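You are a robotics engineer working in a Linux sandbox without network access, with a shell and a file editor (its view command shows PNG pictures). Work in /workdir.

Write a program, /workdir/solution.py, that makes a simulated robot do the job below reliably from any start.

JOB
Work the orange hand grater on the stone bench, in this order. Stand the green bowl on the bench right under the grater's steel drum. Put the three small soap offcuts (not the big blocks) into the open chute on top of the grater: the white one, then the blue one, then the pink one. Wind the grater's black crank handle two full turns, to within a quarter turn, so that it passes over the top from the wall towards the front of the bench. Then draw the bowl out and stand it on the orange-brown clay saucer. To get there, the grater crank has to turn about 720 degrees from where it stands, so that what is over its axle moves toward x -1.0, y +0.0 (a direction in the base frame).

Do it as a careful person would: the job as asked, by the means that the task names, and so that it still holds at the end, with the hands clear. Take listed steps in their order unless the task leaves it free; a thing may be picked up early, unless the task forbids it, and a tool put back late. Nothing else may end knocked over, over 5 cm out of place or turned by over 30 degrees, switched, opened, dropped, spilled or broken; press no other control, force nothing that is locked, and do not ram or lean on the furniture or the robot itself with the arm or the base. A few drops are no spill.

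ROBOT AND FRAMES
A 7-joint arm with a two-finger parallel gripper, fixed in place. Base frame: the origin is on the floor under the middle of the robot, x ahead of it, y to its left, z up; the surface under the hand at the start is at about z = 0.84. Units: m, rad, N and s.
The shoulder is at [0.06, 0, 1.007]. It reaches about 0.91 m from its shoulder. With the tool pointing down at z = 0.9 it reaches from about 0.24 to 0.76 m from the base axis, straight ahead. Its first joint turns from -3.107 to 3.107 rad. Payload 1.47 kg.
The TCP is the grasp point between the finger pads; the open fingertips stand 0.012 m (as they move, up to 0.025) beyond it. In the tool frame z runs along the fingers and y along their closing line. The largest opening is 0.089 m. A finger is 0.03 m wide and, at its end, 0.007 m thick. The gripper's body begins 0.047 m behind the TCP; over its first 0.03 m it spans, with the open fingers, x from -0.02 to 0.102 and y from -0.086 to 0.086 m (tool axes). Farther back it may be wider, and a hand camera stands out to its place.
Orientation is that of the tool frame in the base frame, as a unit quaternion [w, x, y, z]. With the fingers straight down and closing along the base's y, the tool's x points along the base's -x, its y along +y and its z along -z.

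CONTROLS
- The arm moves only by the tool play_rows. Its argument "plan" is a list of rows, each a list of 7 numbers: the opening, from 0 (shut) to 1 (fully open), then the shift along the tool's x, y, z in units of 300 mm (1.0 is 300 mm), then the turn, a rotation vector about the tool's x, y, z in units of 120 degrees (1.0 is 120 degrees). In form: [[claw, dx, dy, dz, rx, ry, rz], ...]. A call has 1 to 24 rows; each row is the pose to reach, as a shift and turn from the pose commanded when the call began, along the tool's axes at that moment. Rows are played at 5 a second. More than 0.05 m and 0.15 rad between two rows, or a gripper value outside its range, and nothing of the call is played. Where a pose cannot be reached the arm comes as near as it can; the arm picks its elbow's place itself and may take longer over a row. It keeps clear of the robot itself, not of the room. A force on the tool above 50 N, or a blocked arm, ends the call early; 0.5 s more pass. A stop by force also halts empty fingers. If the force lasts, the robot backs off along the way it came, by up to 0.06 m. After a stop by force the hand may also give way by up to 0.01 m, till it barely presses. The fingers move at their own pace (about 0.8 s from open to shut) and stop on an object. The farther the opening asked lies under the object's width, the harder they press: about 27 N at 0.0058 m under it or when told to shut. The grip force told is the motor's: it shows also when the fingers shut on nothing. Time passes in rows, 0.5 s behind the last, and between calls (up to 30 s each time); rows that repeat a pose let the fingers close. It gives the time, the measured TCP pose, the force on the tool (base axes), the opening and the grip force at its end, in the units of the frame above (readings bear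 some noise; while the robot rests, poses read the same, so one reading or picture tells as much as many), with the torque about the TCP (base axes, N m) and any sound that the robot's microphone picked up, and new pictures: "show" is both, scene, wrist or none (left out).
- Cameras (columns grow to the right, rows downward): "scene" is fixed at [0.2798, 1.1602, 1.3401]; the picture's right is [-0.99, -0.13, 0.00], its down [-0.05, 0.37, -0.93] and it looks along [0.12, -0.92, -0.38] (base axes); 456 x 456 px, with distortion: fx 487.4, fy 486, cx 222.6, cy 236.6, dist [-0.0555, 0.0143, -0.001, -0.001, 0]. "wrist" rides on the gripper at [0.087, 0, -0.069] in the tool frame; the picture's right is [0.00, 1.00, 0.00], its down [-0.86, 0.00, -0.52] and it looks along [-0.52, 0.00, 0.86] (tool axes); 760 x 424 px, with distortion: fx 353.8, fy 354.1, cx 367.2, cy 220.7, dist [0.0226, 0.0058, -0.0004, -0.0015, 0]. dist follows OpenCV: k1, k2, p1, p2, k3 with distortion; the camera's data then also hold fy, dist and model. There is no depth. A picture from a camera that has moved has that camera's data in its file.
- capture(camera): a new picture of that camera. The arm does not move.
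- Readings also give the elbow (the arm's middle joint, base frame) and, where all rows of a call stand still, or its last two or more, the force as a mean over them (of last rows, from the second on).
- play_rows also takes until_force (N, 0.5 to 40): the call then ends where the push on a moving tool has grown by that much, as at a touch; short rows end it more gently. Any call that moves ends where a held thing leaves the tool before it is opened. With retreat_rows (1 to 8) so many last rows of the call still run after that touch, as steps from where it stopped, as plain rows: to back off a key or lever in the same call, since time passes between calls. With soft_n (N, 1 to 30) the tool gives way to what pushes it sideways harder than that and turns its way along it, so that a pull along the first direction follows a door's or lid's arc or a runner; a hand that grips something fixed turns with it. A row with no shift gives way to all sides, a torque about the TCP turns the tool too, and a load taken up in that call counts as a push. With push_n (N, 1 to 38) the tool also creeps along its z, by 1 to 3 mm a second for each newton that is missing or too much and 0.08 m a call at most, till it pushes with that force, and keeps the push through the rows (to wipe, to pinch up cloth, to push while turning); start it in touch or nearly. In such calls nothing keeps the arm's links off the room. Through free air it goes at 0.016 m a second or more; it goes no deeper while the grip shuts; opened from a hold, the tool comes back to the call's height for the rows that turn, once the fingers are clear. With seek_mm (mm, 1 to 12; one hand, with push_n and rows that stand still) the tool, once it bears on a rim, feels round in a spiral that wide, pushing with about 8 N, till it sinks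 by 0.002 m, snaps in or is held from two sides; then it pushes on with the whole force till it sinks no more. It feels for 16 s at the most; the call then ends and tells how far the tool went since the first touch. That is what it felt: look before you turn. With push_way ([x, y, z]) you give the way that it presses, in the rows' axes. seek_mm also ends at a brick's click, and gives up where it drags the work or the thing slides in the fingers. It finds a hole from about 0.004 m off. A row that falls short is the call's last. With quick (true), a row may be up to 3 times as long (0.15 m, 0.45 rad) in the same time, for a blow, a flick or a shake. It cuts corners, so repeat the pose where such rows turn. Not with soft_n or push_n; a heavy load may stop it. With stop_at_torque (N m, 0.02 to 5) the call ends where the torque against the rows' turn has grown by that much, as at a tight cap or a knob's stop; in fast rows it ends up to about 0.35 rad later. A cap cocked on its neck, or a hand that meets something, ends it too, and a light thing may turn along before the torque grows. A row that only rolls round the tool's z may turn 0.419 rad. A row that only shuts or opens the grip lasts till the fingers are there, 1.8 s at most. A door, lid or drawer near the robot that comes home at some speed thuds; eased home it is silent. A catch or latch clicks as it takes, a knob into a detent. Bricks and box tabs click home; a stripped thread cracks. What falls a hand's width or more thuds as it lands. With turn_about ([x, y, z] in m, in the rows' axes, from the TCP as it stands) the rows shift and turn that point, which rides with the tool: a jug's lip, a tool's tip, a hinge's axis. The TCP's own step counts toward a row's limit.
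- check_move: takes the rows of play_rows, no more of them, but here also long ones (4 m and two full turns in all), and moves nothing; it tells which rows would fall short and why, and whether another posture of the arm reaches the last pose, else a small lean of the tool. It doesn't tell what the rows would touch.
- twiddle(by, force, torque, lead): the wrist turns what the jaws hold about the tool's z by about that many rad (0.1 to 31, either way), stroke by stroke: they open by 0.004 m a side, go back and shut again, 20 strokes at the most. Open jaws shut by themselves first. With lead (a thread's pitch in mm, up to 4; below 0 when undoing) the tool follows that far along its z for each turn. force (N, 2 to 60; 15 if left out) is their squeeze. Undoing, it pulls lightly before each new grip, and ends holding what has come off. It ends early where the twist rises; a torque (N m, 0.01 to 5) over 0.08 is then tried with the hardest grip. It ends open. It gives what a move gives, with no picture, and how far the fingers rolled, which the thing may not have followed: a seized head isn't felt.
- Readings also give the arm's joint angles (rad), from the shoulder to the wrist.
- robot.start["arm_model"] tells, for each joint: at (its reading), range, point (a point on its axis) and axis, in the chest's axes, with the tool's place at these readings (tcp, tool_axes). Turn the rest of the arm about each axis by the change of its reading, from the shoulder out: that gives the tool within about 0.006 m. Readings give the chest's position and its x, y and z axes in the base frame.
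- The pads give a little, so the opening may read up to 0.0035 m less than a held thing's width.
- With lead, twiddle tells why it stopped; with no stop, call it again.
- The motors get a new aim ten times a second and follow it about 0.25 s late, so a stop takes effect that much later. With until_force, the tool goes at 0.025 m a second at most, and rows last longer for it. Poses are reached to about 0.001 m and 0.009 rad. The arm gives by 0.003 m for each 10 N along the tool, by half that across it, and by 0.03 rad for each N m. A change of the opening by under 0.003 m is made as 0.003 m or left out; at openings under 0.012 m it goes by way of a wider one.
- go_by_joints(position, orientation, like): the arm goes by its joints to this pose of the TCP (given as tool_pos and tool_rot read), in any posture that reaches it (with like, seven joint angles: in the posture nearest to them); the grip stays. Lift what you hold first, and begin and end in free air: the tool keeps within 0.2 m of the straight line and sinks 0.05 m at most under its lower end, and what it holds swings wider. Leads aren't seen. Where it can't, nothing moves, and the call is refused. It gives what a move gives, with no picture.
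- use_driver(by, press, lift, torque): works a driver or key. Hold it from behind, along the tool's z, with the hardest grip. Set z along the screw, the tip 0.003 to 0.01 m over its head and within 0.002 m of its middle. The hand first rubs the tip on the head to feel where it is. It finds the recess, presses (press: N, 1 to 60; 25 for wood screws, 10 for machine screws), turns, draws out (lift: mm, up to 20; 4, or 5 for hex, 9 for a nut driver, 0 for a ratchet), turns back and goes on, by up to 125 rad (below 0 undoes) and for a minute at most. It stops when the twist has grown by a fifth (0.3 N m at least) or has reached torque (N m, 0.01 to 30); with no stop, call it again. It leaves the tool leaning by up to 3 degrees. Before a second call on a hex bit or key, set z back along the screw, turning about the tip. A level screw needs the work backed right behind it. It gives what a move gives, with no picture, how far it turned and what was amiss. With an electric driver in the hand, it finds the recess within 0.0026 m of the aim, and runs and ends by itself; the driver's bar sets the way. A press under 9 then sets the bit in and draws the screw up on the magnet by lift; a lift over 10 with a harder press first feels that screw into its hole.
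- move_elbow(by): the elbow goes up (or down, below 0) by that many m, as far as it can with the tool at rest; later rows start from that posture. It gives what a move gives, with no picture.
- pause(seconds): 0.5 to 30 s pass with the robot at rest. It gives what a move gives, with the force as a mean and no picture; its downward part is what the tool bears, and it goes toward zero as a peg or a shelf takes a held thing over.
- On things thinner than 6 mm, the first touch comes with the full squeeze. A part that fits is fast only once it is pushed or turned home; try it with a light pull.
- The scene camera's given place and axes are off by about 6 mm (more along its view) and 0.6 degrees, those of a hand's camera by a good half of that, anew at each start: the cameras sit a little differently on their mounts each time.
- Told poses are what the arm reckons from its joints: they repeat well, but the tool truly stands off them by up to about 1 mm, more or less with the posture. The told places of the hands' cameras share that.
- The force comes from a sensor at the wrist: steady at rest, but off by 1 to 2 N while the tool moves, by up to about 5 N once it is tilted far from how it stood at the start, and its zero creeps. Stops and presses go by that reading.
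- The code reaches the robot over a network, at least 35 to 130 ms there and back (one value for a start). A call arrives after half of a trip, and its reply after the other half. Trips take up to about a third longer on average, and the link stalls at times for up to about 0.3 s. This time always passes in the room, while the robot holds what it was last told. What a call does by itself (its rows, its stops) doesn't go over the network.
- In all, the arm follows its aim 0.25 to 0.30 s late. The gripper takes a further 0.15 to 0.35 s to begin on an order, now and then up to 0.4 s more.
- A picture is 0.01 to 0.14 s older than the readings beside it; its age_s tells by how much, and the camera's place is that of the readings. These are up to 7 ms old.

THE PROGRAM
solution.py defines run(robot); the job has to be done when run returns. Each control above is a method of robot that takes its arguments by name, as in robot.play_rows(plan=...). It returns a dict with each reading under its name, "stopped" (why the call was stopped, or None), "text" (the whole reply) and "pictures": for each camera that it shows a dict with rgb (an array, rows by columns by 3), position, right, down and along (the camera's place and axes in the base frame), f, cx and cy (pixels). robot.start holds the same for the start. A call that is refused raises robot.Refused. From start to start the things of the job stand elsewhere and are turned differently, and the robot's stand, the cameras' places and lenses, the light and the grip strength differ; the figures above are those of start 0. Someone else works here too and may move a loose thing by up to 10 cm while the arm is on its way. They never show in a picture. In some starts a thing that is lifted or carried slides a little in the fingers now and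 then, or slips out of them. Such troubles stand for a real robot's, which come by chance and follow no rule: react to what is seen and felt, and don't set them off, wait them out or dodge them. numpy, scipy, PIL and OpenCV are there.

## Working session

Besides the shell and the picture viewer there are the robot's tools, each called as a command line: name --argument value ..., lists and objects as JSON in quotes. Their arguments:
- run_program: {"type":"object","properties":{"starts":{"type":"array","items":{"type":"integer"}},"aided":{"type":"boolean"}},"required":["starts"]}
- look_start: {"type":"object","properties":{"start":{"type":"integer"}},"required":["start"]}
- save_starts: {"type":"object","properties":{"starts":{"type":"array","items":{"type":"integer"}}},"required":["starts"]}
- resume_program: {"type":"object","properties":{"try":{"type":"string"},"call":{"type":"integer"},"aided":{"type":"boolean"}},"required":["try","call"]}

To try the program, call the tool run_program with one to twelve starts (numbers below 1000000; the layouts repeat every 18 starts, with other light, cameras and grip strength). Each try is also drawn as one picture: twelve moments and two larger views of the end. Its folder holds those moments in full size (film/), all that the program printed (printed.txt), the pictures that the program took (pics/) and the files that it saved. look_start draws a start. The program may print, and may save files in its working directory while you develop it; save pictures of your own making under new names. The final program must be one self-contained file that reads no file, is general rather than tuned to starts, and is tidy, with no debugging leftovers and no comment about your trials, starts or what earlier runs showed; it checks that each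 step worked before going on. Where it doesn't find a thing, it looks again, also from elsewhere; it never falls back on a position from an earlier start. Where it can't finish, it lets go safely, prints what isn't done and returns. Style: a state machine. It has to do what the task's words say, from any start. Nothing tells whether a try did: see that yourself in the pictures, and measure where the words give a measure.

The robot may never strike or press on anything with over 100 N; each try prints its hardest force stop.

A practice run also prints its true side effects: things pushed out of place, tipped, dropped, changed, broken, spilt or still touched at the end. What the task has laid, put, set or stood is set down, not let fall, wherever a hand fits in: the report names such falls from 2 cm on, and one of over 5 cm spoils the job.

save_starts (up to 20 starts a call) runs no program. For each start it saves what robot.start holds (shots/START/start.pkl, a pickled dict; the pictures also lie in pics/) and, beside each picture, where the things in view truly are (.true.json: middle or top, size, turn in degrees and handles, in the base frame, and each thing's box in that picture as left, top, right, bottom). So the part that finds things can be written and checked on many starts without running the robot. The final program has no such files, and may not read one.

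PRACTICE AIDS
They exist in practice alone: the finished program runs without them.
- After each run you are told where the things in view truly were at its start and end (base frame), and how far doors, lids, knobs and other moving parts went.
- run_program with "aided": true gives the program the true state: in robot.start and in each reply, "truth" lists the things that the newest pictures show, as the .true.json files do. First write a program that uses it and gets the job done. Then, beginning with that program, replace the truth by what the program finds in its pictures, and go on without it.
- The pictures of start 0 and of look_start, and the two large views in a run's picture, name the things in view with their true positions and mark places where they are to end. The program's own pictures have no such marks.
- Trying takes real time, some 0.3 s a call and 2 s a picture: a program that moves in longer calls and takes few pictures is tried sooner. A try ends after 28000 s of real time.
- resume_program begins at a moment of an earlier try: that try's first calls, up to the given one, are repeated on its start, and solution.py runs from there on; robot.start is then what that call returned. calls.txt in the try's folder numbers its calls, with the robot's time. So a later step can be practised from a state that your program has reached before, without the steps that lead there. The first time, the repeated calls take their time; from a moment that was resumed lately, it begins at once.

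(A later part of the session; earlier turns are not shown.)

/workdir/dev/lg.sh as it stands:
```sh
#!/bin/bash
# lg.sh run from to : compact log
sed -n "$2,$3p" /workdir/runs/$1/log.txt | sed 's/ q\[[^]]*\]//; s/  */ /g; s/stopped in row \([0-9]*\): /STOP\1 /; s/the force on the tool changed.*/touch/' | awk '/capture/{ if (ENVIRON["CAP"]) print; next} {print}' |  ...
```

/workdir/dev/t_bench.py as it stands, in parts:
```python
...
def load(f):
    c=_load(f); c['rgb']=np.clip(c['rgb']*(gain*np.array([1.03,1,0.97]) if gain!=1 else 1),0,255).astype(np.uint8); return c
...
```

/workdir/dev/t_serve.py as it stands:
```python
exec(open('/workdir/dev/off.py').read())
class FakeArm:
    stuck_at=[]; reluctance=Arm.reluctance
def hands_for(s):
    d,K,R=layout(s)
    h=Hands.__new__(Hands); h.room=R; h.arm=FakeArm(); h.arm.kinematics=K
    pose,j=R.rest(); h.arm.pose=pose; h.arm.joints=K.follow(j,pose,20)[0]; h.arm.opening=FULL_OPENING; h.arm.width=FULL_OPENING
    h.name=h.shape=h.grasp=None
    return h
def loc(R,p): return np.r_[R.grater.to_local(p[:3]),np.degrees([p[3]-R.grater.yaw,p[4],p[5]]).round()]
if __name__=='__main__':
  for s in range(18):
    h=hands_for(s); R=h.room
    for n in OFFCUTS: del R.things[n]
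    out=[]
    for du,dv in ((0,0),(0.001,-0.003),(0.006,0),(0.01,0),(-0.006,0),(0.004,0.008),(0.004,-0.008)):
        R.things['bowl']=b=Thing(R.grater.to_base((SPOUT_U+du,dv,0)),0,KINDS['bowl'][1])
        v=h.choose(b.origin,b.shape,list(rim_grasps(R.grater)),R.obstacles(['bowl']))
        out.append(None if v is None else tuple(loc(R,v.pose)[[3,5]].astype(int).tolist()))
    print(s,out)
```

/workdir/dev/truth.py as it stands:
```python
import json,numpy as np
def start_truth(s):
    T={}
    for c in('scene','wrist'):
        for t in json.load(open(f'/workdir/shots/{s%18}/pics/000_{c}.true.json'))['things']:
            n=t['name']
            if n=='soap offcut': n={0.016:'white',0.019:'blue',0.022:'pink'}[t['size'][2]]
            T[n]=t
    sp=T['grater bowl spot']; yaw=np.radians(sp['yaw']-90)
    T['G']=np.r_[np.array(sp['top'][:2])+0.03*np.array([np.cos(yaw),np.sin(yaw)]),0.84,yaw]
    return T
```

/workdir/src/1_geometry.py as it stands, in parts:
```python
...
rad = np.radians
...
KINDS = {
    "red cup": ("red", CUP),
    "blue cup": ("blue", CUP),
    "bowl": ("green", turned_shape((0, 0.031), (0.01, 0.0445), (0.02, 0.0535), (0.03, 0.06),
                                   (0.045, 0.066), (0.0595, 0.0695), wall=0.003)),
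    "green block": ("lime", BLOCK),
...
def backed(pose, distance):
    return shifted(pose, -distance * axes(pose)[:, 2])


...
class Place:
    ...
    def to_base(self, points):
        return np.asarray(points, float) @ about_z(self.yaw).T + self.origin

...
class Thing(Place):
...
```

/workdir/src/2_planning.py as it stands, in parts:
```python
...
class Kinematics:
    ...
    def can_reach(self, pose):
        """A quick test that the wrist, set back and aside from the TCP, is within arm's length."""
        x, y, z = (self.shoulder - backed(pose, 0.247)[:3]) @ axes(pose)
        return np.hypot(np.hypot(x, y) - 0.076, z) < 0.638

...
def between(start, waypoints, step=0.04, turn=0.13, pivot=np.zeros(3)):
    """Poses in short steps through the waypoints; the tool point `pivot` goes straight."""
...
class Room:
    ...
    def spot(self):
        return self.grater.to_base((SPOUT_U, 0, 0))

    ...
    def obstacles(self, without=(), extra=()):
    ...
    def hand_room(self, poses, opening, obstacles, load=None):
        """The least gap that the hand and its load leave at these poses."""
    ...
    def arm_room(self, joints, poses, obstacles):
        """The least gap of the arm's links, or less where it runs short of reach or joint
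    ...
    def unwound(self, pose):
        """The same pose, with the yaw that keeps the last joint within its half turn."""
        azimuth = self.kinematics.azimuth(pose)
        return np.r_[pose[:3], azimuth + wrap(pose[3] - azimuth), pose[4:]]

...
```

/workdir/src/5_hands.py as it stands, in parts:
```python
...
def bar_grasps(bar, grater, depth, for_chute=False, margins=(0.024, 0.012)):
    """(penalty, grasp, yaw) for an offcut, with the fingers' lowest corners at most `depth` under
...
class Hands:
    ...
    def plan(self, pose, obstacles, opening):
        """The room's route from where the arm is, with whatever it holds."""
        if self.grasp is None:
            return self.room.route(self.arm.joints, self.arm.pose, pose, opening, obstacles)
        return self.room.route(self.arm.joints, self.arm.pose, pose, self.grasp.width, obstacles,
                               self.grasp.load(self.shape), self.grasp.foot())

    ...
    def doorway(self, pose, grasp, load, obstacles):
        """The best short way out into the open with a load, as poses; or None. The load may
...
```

```bash
cd /workdir && cat src/1_geometry.py; ls runs/033_start2007 | head; cat dev/ed.py
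```

```text
"""Grate three soap offcuts into the green bowl and stand the bowl on the saucer.

A pose is (x, y, z, yaw, pitch, lean) in the base frame. At zero angles the fingers point down
and the hand camera is on the +x side. Pitch tips the fingers about their closing line towards
the camera's side; lean tips them along the closing line.

The grater's frame has its origin on the bench under the middle of the chute, with u towards
the wall, v to the left and h up.
"""
import itertools
from collections import Counter
from dataclasses import dataclass, replace
from functools import cached_property

import cv2
import numpy as np
from scipy.ndimage import (binary_erosion, binary_fill_holes, map_coordinates, minimum_filter,
                           uniform_filter)
from scipy.optimize import least_squares
from scipy.spatial.transform import Rotation

rad = np.radians

BENCH_Z = 0.84
FULL_OPENING = 0.089
FINGER_HALF_WIDTH = 0.015
CAMERA_PLACE = np.array([0.087, 0.0, -0.069])
CAMERA_TILT = rad(31.2)

# The grater, in its own frame.
CHUTE_OUTER = (0.042, 0.058)
CHUTE_INNER = (0.038, 0.054)
CHUTE_BOTTOM, CHUTE_TOP = 0.2465, 0.275
DRUM_TOP = 0.248
SPOUT_U = -0.03
AXLE_H = 0.2
CRANK_RADIUS = 0.08
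HANDLE_V = (-0.148, -0.08)
HANDLE_WIDTH = 0.026

# Keep-out boxes (u, u, v, v, h, h) of the grater and the other fittings of its bench.
FITTINGS = [
    (-0.048, 0.065, -0.058, 0.058, 0.172, 0.275),  # drum and chute
    (-0.039, 0.065, -0.058, 0.058, 0.150, 0.172),  # the drum's underside
    (-0.050, 0.065, 0.044, 0.058, 0.138, 0.172),  # side plate
    (-0.050, 0.000, -0.026, 0.026, 0.143, 0.155),  # spout
    (-0.017, 0.017, -0.080, -0.058, 0.183, 0.217),  # hub
    (0.065, 0.190, -0.032, 0.032, 0.180, 0.250),  # neck
    (0.110, 0.190, -0.032, 0.090, 0.000, 0.180),  # post and counter
    (0.072, 0.215, -0.068, 0.068, 0.000, 0.015),  # foot plate
    (0.000, 0.240, -0.420, -0.258, 0.220, 0.320),  # doser
    (0.000, 0.085, -0.380, -0.300, 0.155, 0.220),  # its nozzle
    (-0.035, 0.000, -0.300, -0.270, 0.235, 0.270),  # its gate lever
    (0.045, 0.240, -0.425, -0.255, 0.320, 0.620),  # its hopper
    (-0.025, 0.170, -0.420, -0.385, 0.320, 0.450),  # its lever
    (-0.028, 0.220, 0.239, 0.401, 0.000, 0.017),  # press plate
    (0.075, 0.240, 0.265, 0.375, 0.000, 0.550),  # press lever
    (-0.030, 0.240, 0.500, 0.800, 0.000, 0.270),  # melter
    (-0.140, 0.000, 0.590, 0.680, 0.080, 0.230),  # its tap
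    (0.030, 0.240, -0.250, 1.500, 0.580, 0.900),  # shelf
    (0.235, 0.500, -1.500, 1.500, 0.000, 1.000),  # wall
]
WORK_AREA = (-0.39, 0.2, -0.49, 0.66)


@dataclass(frozen=True)
class Shape:
    """A thing with a convex outside: outlines of (height, half length, half width, corner
    radius), and the thickness of its wall if it is hollow."""
    levels: tuple
    wall: float = np.inf

    @property
    def height(self):
        return self.levels[-1][0]

    @property
    def half(self):
        return np.max(self.levels, axis=0)[1:3]

    @property
    def corner(self):
        return np.max(self.levels, axis=0)[3]

    @property
    def is_round(self):
        return self.corner >= self.half[0]

    @cached_property
    def points(self):
        angles = np.linspace(0, 2 * np.pi, 48, endpoint=False) + np.pi / 48
        c, s = np.cos(angles), np.sin(angles)
        return np.vstack([np.c_[np.sign(c) * (a - r) + r * c, np.sign(s) * (b - r) + r * s,
                                np.full(48, h)] for h, a, b, r in self.levels])


def turned_shape(*profile, wall=np.inf):
    return Shape(tuple((h, r, r, r) for h, r in profile), wall)


def bar_shape(length, width, height, edge=0.005):
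    return Shape(tuple((h, length / 2 - inset, width / 2 - inset, edge - inset)
                       for h, inset in ((0, 0.8 * edge), (0.3 * edge, 0.3 * edge), (edge, 0),
                                        (height - edge, 0), (height - 0.3 * edge, 0.3 * edge),
                                        (height, 0.8 * edge))))


OFFCUT_LENGTH, OFFCUT_WIDTH = 0.05, 0.034
OFFCUTS = ("white offcut", "blue offcut", "pink offcut")
BOWL_WALL_LEAN = rad(15)
SAUCER_FLOOR = 0.004
CHUTE = Shape(((CHUTE_BOTTOM, *CHUTE_OUTER, 0), (CHUTE_TOP, *CHUTE_OUTER, 0)))
HANDLE = Shape(tuple((HANDLE_WIDTH / 2 * (1 - np.cos(angle)), np.ptp(HANDLE_V) / 2,
                      HANDLE_WIDTH / 2 * np.sin(angle), 0) for angle in np.linspace(0, np.pi, 7)))
CUP = turned_shape((0, 0.031), (0.08, 0.0395))
BLOCK = bar_shape(0.086, 0.056, 0.039, edge=0.003)
# Each thing's colour and shape; tall ones come first because they hide the others.
KINDS = {
    "red cup": ("red", CUP),
    "blue cup": ("blue", CUP),
    "bowl": ("green", turned_shape((0, 0.031), (0.01, 0.0445), (0.02, 0.0535), (0.03, 0.06),
                                   (0.045, 0.066), (0.0595, 0.0695), wall=0.003)),
    "green block": ("lime", BLOCK),
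    "pink block": ("pink", BLOCK),
    "saucer": ("clay", turned_shape((0, 0.04), (0.012, 0.0645))),
    "pink offcut": ("pink", bar_shape(OFFCUT_LENGTH, OFFCUT_WIDTH, 0.022)),
    "blue offcut": ("blue", bar_shape(OFFCUT_LENGTH, OFFCUT_WIDTH, 0.019)),
    "white offcut": ("white", bar_shape(OFFCUT_LENGTH, OFFCUT_WIDTH, 0.016)),
    "white block": ("white", BLOCK),
}


def wrap(angle):
    return (angle + np.pi) % (2 * np.pi) - np.pi


def heading(angle):
    return np.array([np.cos(angle), np.sin(angle), 0.0])


def about_z(angle):
    c, s = np.cos(angle), np.sin(angle)
    return np.array([[c, -s, 0], [s, c, 0], [0, 0, 1]])


def axes(pose):
    """The tool's x, y and z as columns."""
    cp, sp, cl, sl = np.cos(pose[4]), np.sin(pose[4]), np.cos(pose[5]), np.sin(pose[5])
    lean = np.array([[1, 0, 0], [0, cl, -sl], [0, sl, cl]])
    pitch = np.array([[cp, 0, sp], [0, -1, 0], [sp, 0, -cp]])
    return about_z(pose[3]) @ lean @ pitch


def shifted(pose, shift):
    return np.r_[pose[:3] + shift, pose[3:]]


def raised(pose, height):
    return shifted(pose, (0, 0, height))


def backed(pose, distance):
    return shifted(pose, -distance * axes(pose)[:, 2])


def pose_with(point, place, yaw, pitch=0.0, lean=0.0):
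    """The pose that brings a point of the tool frame to a place."""
    pose = np.r_[place, yaw, pitch, lean]
    return shifted(pose, -axes(pose) @ point)


def viewing_pose(target, distance, yaw, slant=0.0):
    """The pose whose camera looks at a target, slanting from the vertical along the yaw."""
    along = heading(yaw) * np.sin(slant) - np.array([0, 0, np.cos(slant)])
    return pose_with(CAMERA_PLACE, target - distance * along, yaw, CAMERA_TILT + slant)


def fingertip(opening):
    """How far the fingertips stand beyond the TCP."""
    return np.sqrt(0.055 ** 2 - (opening / 2 - 0.009) ** 2) - 0.03


@dataclass(frozen=True)
class Place:
    """An upright frame: where the grater stands, or a thing's foot."""
    origin: np.ndarray
    yaw: float

    def to_base(self, points):
        return np.asarray(points, float) @ about_z(self.yaw).T + self.origin

    def to_local(self, points):
        return (np.asarray(points, float) - self.origin) @ about_z(self.yaw)

    def at_height(self, height):
        return Place(self.origin + (0, 0, height), self.yaw)


@dataclass(frozen=True)
class Thing(Place):
    shape: Shape
    score: float = 1.0

    def distance_to(self, point):
        return np.linalg.norm(self.origin[:2] - point[:2])

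    def prisms(self):
        """Upright prisms (middle, yaw, half sizes, corner radius, wall) that hold the thing."""
        shape = self.shape
        levels = shape.levels if shape.is_round else \
            ((0, 0), (shape.height, *shape.half, shape.corner))
        return [[*self.origin[:2], self.origin[2] + (low[0] + high[0]) / 2, self.yaw, *high[1:3],
                 (high[0] - low[0]) / 2, high[3], (high[1] - low[1]) / 2 + shape.wall]
                for low, high in zip(levels, levels[1:])]
calls.txt
film
film.png
log.txt
pics
printed.txt
solution.py
def sub(p,a,b):
    p='/workdir/'+p; s=open(p).read(); assert s.count(a)==1,(p,s.count(a),a); open(p,'w').write(s.replace(a,b))
def between(p,a,b,new):
    """replace from the start of a up to (not including) b"""
    p='/workdir/'+p; s=open(p).read(); assert s.count(a)==1,(p,s.count(a),a); i=s.index(a); j=s.index(b,i) if b else len(s); open(p,'w').write(s[:i]+new+s[j:])
G,P,A,V,H,J=['src/'+n+'.py' for n in ('1_geometry','2_planning','3_arm','4_vision','5_hands','6_job')]; T='dev/tail.py'
```

```bash
cd /workdir && CAP=1 W=260 dev/lg.sh 033_start2007 500 535; CAP=1 W=260 dev/lg.sh 033_start2007 370 404
```

```text
== rest
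#210 t688 n8 [-0.271 -0.077 0.42 18. 20. -0. ] w0.0888 F[ 1. -0.7 0.7] 
#211 capture wrist bowl[-0.031 -0. 0.03 ]t0 white[-0.011 0.035 0.254]t9 blue[-0.01 -0.036 0.256]t9 pink[-0.211 0.06 0.011]t0 saucer[-0.283 0.456 0.007]t0 crank -0.0
 see pink offcut [-0.209 0.059 0. ] yaw 18 s0.96 h0.022 err 2.1
== choose
 visit [-0.206 0.06 0.03 18. 0. 0. ] open 0.058 door [-0.206 0.06 0.055] 0.1s
#212 t691 n2 [-0.27 -0.077 0.419 18. 20. -0. ] w0.0577 F[ 1.2 -0.8 0.7] 
== travel
#213 t693 n9 [-0.205 0.062 0.121 18. -0. 0. ] w0.0577 F[ 0.5 -0.1 1.1] 
#214 capture wrist bowl[-0.031 -0. 0.03 ]t0 white[-0.011 0.035 0.254]t9 blue[-0.01 -0.036 0.256]t9 pink[-0.211 0.06 0.011]t0 saucer[-0.283 0.456 0.007]t0 crank -0.0
 see pink offcut [-0.209 0.06 0. ] yaw 17 s0.95 h0.022 err 1.9
#215 t695 n2 [-0.206 0.061 0.076 18. 0. 0. ] w0.0580 F[ 0. -0.4 1.1] 
#216 t698 n12 [-0.204 0.061 0.042 18. 0. 0. ] w0.0580 F[ 0.1 -0.9 2.7] 6.0 STOP12 touch
!! pick Trouble("STOP12 touch
!! feed Trouble("STOP12 touch
== get_clear
#217 t702 n17 [-0.206 0.061 0.122 17. 0. 0. ] w0.0577 F[ 0.4 -0.2 1.2] 12.0 
== feed
== pick pink offcut
== rest
#218 t704 n9 [-0.271 -0.077 0.42 18. 20. -0. ] w0.0577 F[ 1. -0.4 0.9] 
#219 capture wrist bowl[-0.031 -0. 0.03 ]t0 white[-0.011 0.035 0.254]t9 blue[-0.01 -0.036 0.256]t9 pink[-0.197 0.117 0.011]t0 saucer[-0.283 0.456 0.007]t0 crank -0.0
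 see pink offcut [-0.196 0.116 0. ] yaw 18 s0.92 h0.022 err 1.1
== choose
 visit [ -0.2 0.117 0.03 166. 0. 0. ] open 0.074 door [-0.2 0.117 0.055] 0.1s
== travel
#220 t710 n20 [ -0.209 0.093 0.159 147. 3. 0. ] w0.0577 F[ 0.3 -0.3 1.4] 
#221 t712 n3 [ -0.2 0.118 0.12 167. -0. 0. ] w0.0577 F[ 0.8 -0.4 1.3] 
#222 t713 n2 [ -0.2 0.117 0.12 166. -0. -0. ] w0.0736 F[ 0.5 -0.1 1.2] 
#223 capture wrist bowl[-0.031 -0. 0.03 ]t0 white[-0.011 0.035 0.254]t9 blue[-0.01 -0.036 0.256]t9 pink[-0.197 0.117 0.011]t0 saucer[-0.283 0.456 0.007]t0 crank -0.0
 see pink offcut [-0.197 0.118 0. ] yaw 21 s1.00 h0.022 err 1.2
#224 t715 n2 [ -0.201 0.118 0.076 169. 0. -0. ] w0.0736 F[ 0.4 -0.4 1.2] 
#225 t718 n12 [ -0.202 0.119 0.03 169. 0. -0. ] w0.0736 F[ 0.4 -0.4 1.2] 6.0 
#226 t720 n2 [ -0.202 0.119 0.03 169. 0. -0. ] w0.0339 F[ 0.5 -0.4 1.7] 
#227 t721 n3 [ -0.2 0.118 0.056 168. 0. 0. ] w0.0339 F[0.6 0. 0.9] 
== drop_in_chute 0.0
== choose
== rest 0
== shift_offcut white offcut
== pick white offcut
== rest
#143 capture wrist bowl[-0.031 -0. 0.03 ]t0 white[-0.211 0.22 0.008]t0 blue[-0.355 -0.073 0.009]t0 pink[-0.211 0.06 0.011]t0 saucer[-0.283 0.456 0.007]t0 crank -0.0
 see white offcut [-0.21 0.221 0. ] yaw -21 s1.00 h0.016 err 1.0
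== choose
 visit [ -0.213 0.222 0.031 159. -20. 0. ] open 0.058 door [-0.213 0.222 0.056] 21.2s
#144 t528 n2 [-0.263 0.19 0.128 30. 41. -0. ] w0.0580 F[ 1.3 -1. 0.7] 
== travel
#145 t532 n20 [ -0.263 0.19 0.133 129. -6. -0. ] w0.0580 F[ 0.3 -0.9 1.4] 
#146 t535 n9 [ -0.241 0.233 0.115 158. -20. 0. ] w0.0580 F[ 0.9 -1.1 1.6] 
#147 capture wrist bowl[-0.031 -0. 0.03 ]t0 white[-0.211 0.22 0.008]t0 blue[-0.355 -0.073 0.009]t0 pink[-0.211 0.06 0.011]t0 saucer[-0.283 0.456 0.007]t0 crank -0.0
 see white offcut [-0.21 0.22 0. ] yaw -22 s1.00 h0.016 err 1.2
 see pink offcut [-0.211 0.062 0. ] yaw 18 s0.95 h0.022 err 2.7
#148 t538 n2 [ -0.226 0.227 0.073 158. -20. 0. ] w0.0580 F[ 1. -1.1 1.6] 
#149 t540 n12 [ -0.212 0.222 0.03 159. -20. -0. ] w0.0580 F[ 1.1 -0.8 1.7] 6.0 
#150 t543 n2 [ -0.213 0.222 0.03 159. -20. -0. ] w0.0339 F[ 1.1 -0.7 1.6] 
#151 t544 n3 [ -0.213 0.222 0.056 159. -20. 0. ] w0.0339 F[ 1.2 -0.9 1.3] 
== put_aside
== choose
 visit [ -0.253 0.261 0.031 159. -20. 0. ] open 0.058 door [-0.253 0.261 0.056] 0.1s
== travel
#152 t546 n3 [ -0.253 0.261 0.055 159. -20. -0. ] w0.0339 F[ 0.9 -0.6 1.2] 
== set_down
#153 t546 n2 [ -0.252 0.261 0.046 159. -20. 0. ] w0.0339 F[ 1. -0.9 1.4] 6.0 
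#154 t549 n14 [ -0.253 0.261 0.03 159. -20. -0. ] w0.0339 F[ 1. -0.6 2.2] 3.0 STOP10 touch
#155 t551 n2 [ -0.253 0.261 0.03 159. -20. -0. ] w0.0580 F[ 1.1 -0.9 1.7] 
#156 t552 n4 [ -0.262 0.264 0.058 159. -20. -0. ] w0.0580 F[ 1. -0.8 1.5] 
#157 t553 n2 [ -0.281 0.273 0.115 159. -20. 0. ] w0.0580 F[ 0.9 -0.8 1.1] 
== choose
 visit [ -0.354 -0.069 0.027 113. 0. 0. ] open 0.058 door [-0.354 -0.069 0.052] 0.5s
== choose
 visit [-0.209 0.065 0.03 50. 0. 0. ] open 0.074 door [-0.209 0.065 0.055] 3.3s
```

```bash
cd /workdir && cat dev/off.py dev/t_show.py; ls runs/033_start2007/film; sed -n 212,222p runs/033_start2007/calls.txt | cut -c1-300
```

```text
import sys,pickle,glob,time; sys.path.insert(0,'/workdir/dev')
from truth import start_truth
for f in sorted(glob.glob('/workdir/src/*.py')): exec(compile(open(f).read(),f,'exec'))
np.set_printoptions(precision=3,suppress=True,linewidth=190)
def layout(s):
    d=pickle.load(open(f'/workdir/shots/{s}/start.pkl','rb')); T=start_truth(s); K=Kinematics(d); R=Room(K)
    R.grater=Place(T['G'][:3],T['G'][3])
    for n,k in (('bowl','grating bowl'),('saucer','drip dish'),('white offcut','white'),('blue offcut','blue'),('pink offcut','pink')):
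        R.things[n]=Thing(np.r_[T[k]['centre'][:2],0.84],rad(T[k]['yaw']),KINDS[n][1])
    R.things['red cup']=Thing(R.grater.to_base((-0.31,-0.31,0)),0,CUP); R.things['blue cup']=Thing(R.grater.to_base((-0.29,-0.42,0)),0,CUP)
    return d,K,R
exec(open('/workdir/dev/runlib.py').read())
from PIL import Image
ims=[]
for a in sys.argv[1:]:
    rd,ns=a.split(':')
    recs={r[0]:r for r in run_views('runs/'+rd)}
    for n in ns.split(','): ims.append(np.array(Image.open(recs[int(n)][1]).convert('RGB')))
if len(ims)%2: ims.append(ims[0]*0)
Image.fromarray(np.vstack([np.hstack(ims[i:i+2]) for i in range(0,len(ims),2)])).save('/tmp/show.png')
00_0s.png
01_17s.png
02_50s.png
03_98s.png
04_129s.png
05_194s.png
06_262s.png
07_358s.png
08_477s.png
09_674s.png
10_832s.png
11_986s.png
212 690.7 s play_rows
213 693.2 s play_rows
214 693.2 s capture
215 694.9 s play_rows
216 697.8 s play_rows
217 701.9 s play_rows
218 704.5 s play_rows
219 704.5 s capture
220 710.3 s play_rows
221 711.5 s play_rows
222 713.1 s play_rows
```

```bash
cd /workdir && cat > dev/t_dbg.py <<'EOF'
exec(open('/workdir/dev/t_serve.py').read().split("if __name__")[0])
h=hands_for(9); R=h.room
R.things['bowl']=Thing(R.spot(),0,KINDS['bowl'][1])
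R.things['pink offcut']=Thing(R.grater.to_base((-0.21,0.06,0)),R.grater.yaw+rad(18),KINDS['pink offcut'][1])
for (u,v,y) in ((-0.16,0.239,-37),(-0.209,0.22,-37),(-0.17,0.179,-36),(-0.21,0.22,-22),(-0.249,0.26,-21)):
    t=Thing(R.grater.to_base((u,v,0)),R.grater.yaw+rad(y),KINDS['white offcut'][1]); R.things['white offcut']=t
    obs=R.obstacles(['white offcut'])
    print('---',u,v,y,t.origin, np.linalg.norm(t.origin[:2]-h.arm.kinematics.shoulder[:2]))
    for pen,g,yaw in list(bar_grasps(t,R.grater,0.02,True))[:4]:
        pose=R.unwound(g.pose(t.origin,yaw)); line=between(backed(pose,0.09),[pose],0.01)
        door=h.doorway(pose,g,g.load(t.shape),obs)
        gap,_,j=h.plan(line[0],obs,g.opening)
        g2,j2=R.arm_room(j,between(line[0],[pose]+(door or [])),obs)
        print(loc(R,pose),'reach',h.arm.kinematics.can_reach(line[0]),'hand %.3f'%R.hand_room(line,g.opening,obs),'door',door is not None,'plan %.3f arm %.3f'%(gap,g2),j2)
EOF
python dev/t_dbg.py
```

```text
--- -0.16 0.239 -37 [ 0.654 -0.005  0.84 ] 0.5939963416986777
[ -0.157   0.237   0.027 -37.      0.      0.   ] reach True hand 0.045 door True plan 0.070 arm 0.090 [-0.388  0.529  0.465  1.601 -0.26   1.074  1.578]
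[ -0.163   0.241   0.027 143.      0.      0.   ] reach True hand 0.045 door True plan 0.092 arm 0.109 [-0.048  0.48   0.056  1.614 -0.03   1.048 -1.694]
[ -0.157   0.237   0.027 -37.      0.      0.   ] reach True hand 0.043 door True plan 0.070 arm 0.090 [-0.388  0.529  0.465  1.601 -0.26   1.074  1.578]
[ -0.163   0.241   0.027 143.      0.      0.   ] reach True hand 0.043 door True plan 0.095 arm 0.109 [-0.048  0.48   0.056  1.614 -0.03   1.048 -1.694]
--- -0.209 0.22 -37 [0.606 0.016 0.84 ] 0.5461297962729287
[ -0.206   0.218   0.027 -37.      0.      0.   ] reach True hand 0.045 door True plan 0.093 arm 0.120 [-0.459  0.375  0.542  1.837 -0.227  0.991  1.608]
[ -0.212   0.222   0.027 143.      0.      0.   ] reach True hand 0.045 door True plan 0.114 arm 0.140 [-0.001  0.324  0.042  1.846 -0.016  0.971 -1.662]
[ -0.206   0.218   0.027 -37.      0.      0.   ] reach True hand 0.043 door True plan 0.093 arm 0.120 [-0.459  0.375  0.542  1.837 -0.227  0.991  1.608]
[ -0.212   0.222   0.027 143.      0.      0.   ] reach True hand 0.043 door True plan 0.118 arm 0.140 [-0.001  0.324  0.042  1.846 -0.016  0.971 -1.662]
--- -0.17 0.179 -36 [ 0.605 -0.04   0.84 ] 0.5459763776974502
[ -0.167   0.177   0.027 -36.      0.      0.   ] reach True hand 0.045 door True plan 0.053 arm 0.081 [-0.487  0.361  0.455  1.837 -0.187  0.986  1.46 ]
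[ -0.173   0.181   0.027 144.      0.      0.   ] reach True hand 0.045 door True plan 0.086 arm 0.101 [-0.043  0.322 -0.027  1.849  0.01   0.97  -1.802]
[ -0.167   0.177   0.027 -36.      0.      0.   ] reach True hand 0.043 door True plan 0.053 arm 0.081 [-0.487  0.361  0.455  1.837 -0.187  0.986  1.46 ]
[ -0.173   0.181   0.027 144.      0.      0.   ] reach True hand 0.043 door True plan 0.089 arm 0.101 [-0.043  0.322 -0.027  1.849  0.01   0.97  -1.802]
--- -0.21 0.22 -22 [0.605 0.017 0.84 ] 0.5454443753299951
[ -0.206   0.219   0.027 -22.      0.      0.   ] reach True hand 0.045 door True plan 0.096 arm 0.122 [-0.425  0.369  0.504  1.836 -0.21   0.989  1.337]
[ -0.214   0.221   0.027 158.      0.      0.   ] reach True hand 0.045 door True plan 0.118 arm 0.142 [ 0.027  0.319  0.012  1.854 -0.005  0.969 -1.931]
[ -0.206   0.219   0.027 -22.      0.      0.   ] reach True hand 0.043 door True plan 0.096 arm 0.122 [-0.425  0.369  0.504  1.836 -0.21   0.989  1.337]
[ -0.214   0.221   0.027 158.      0.      0.   ] reach True hand 0.043 door True plan 0.120 arm 0.142 [ 0.027  0.319  0.012  1.854 -0.005  0.969 -1.931]
--- -0.249 0.26 -21 [0.606 0.073 0.84 ] 0.5507116212409278
[ -0.245   0.259   0.027 -21.      0.      0.   ] reach True hand 0.045 door True plan 0.125 arm 0.161 [-0.383  0.401  0.578  1.812 -0.256  1.004  1.45 ]
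[ -0.253   0.261   0.027 159.      0.      0.   ] reach True hand 0.045 door True plan 0.121 arm 0.164 [ 0.07   0.337  0.077  1.828 -0.031  0.977 -1.829]
[ -0.245   0.259   0.027 -21.      0.      0.   ] reach True hand 0.043 door True plan 0.123 arm 0.161 [-0.383  0.401  0.578  1.812 -0.256  1.004  1.45 ]
[ -0.253   0.261   0.027 159.      0.      0.   ] reach True hand 0.043 door True plan 0.123 arm 0.164 [ 0.07   0.337  0.077  1.828 -0.031  0.977 -1.829]
```

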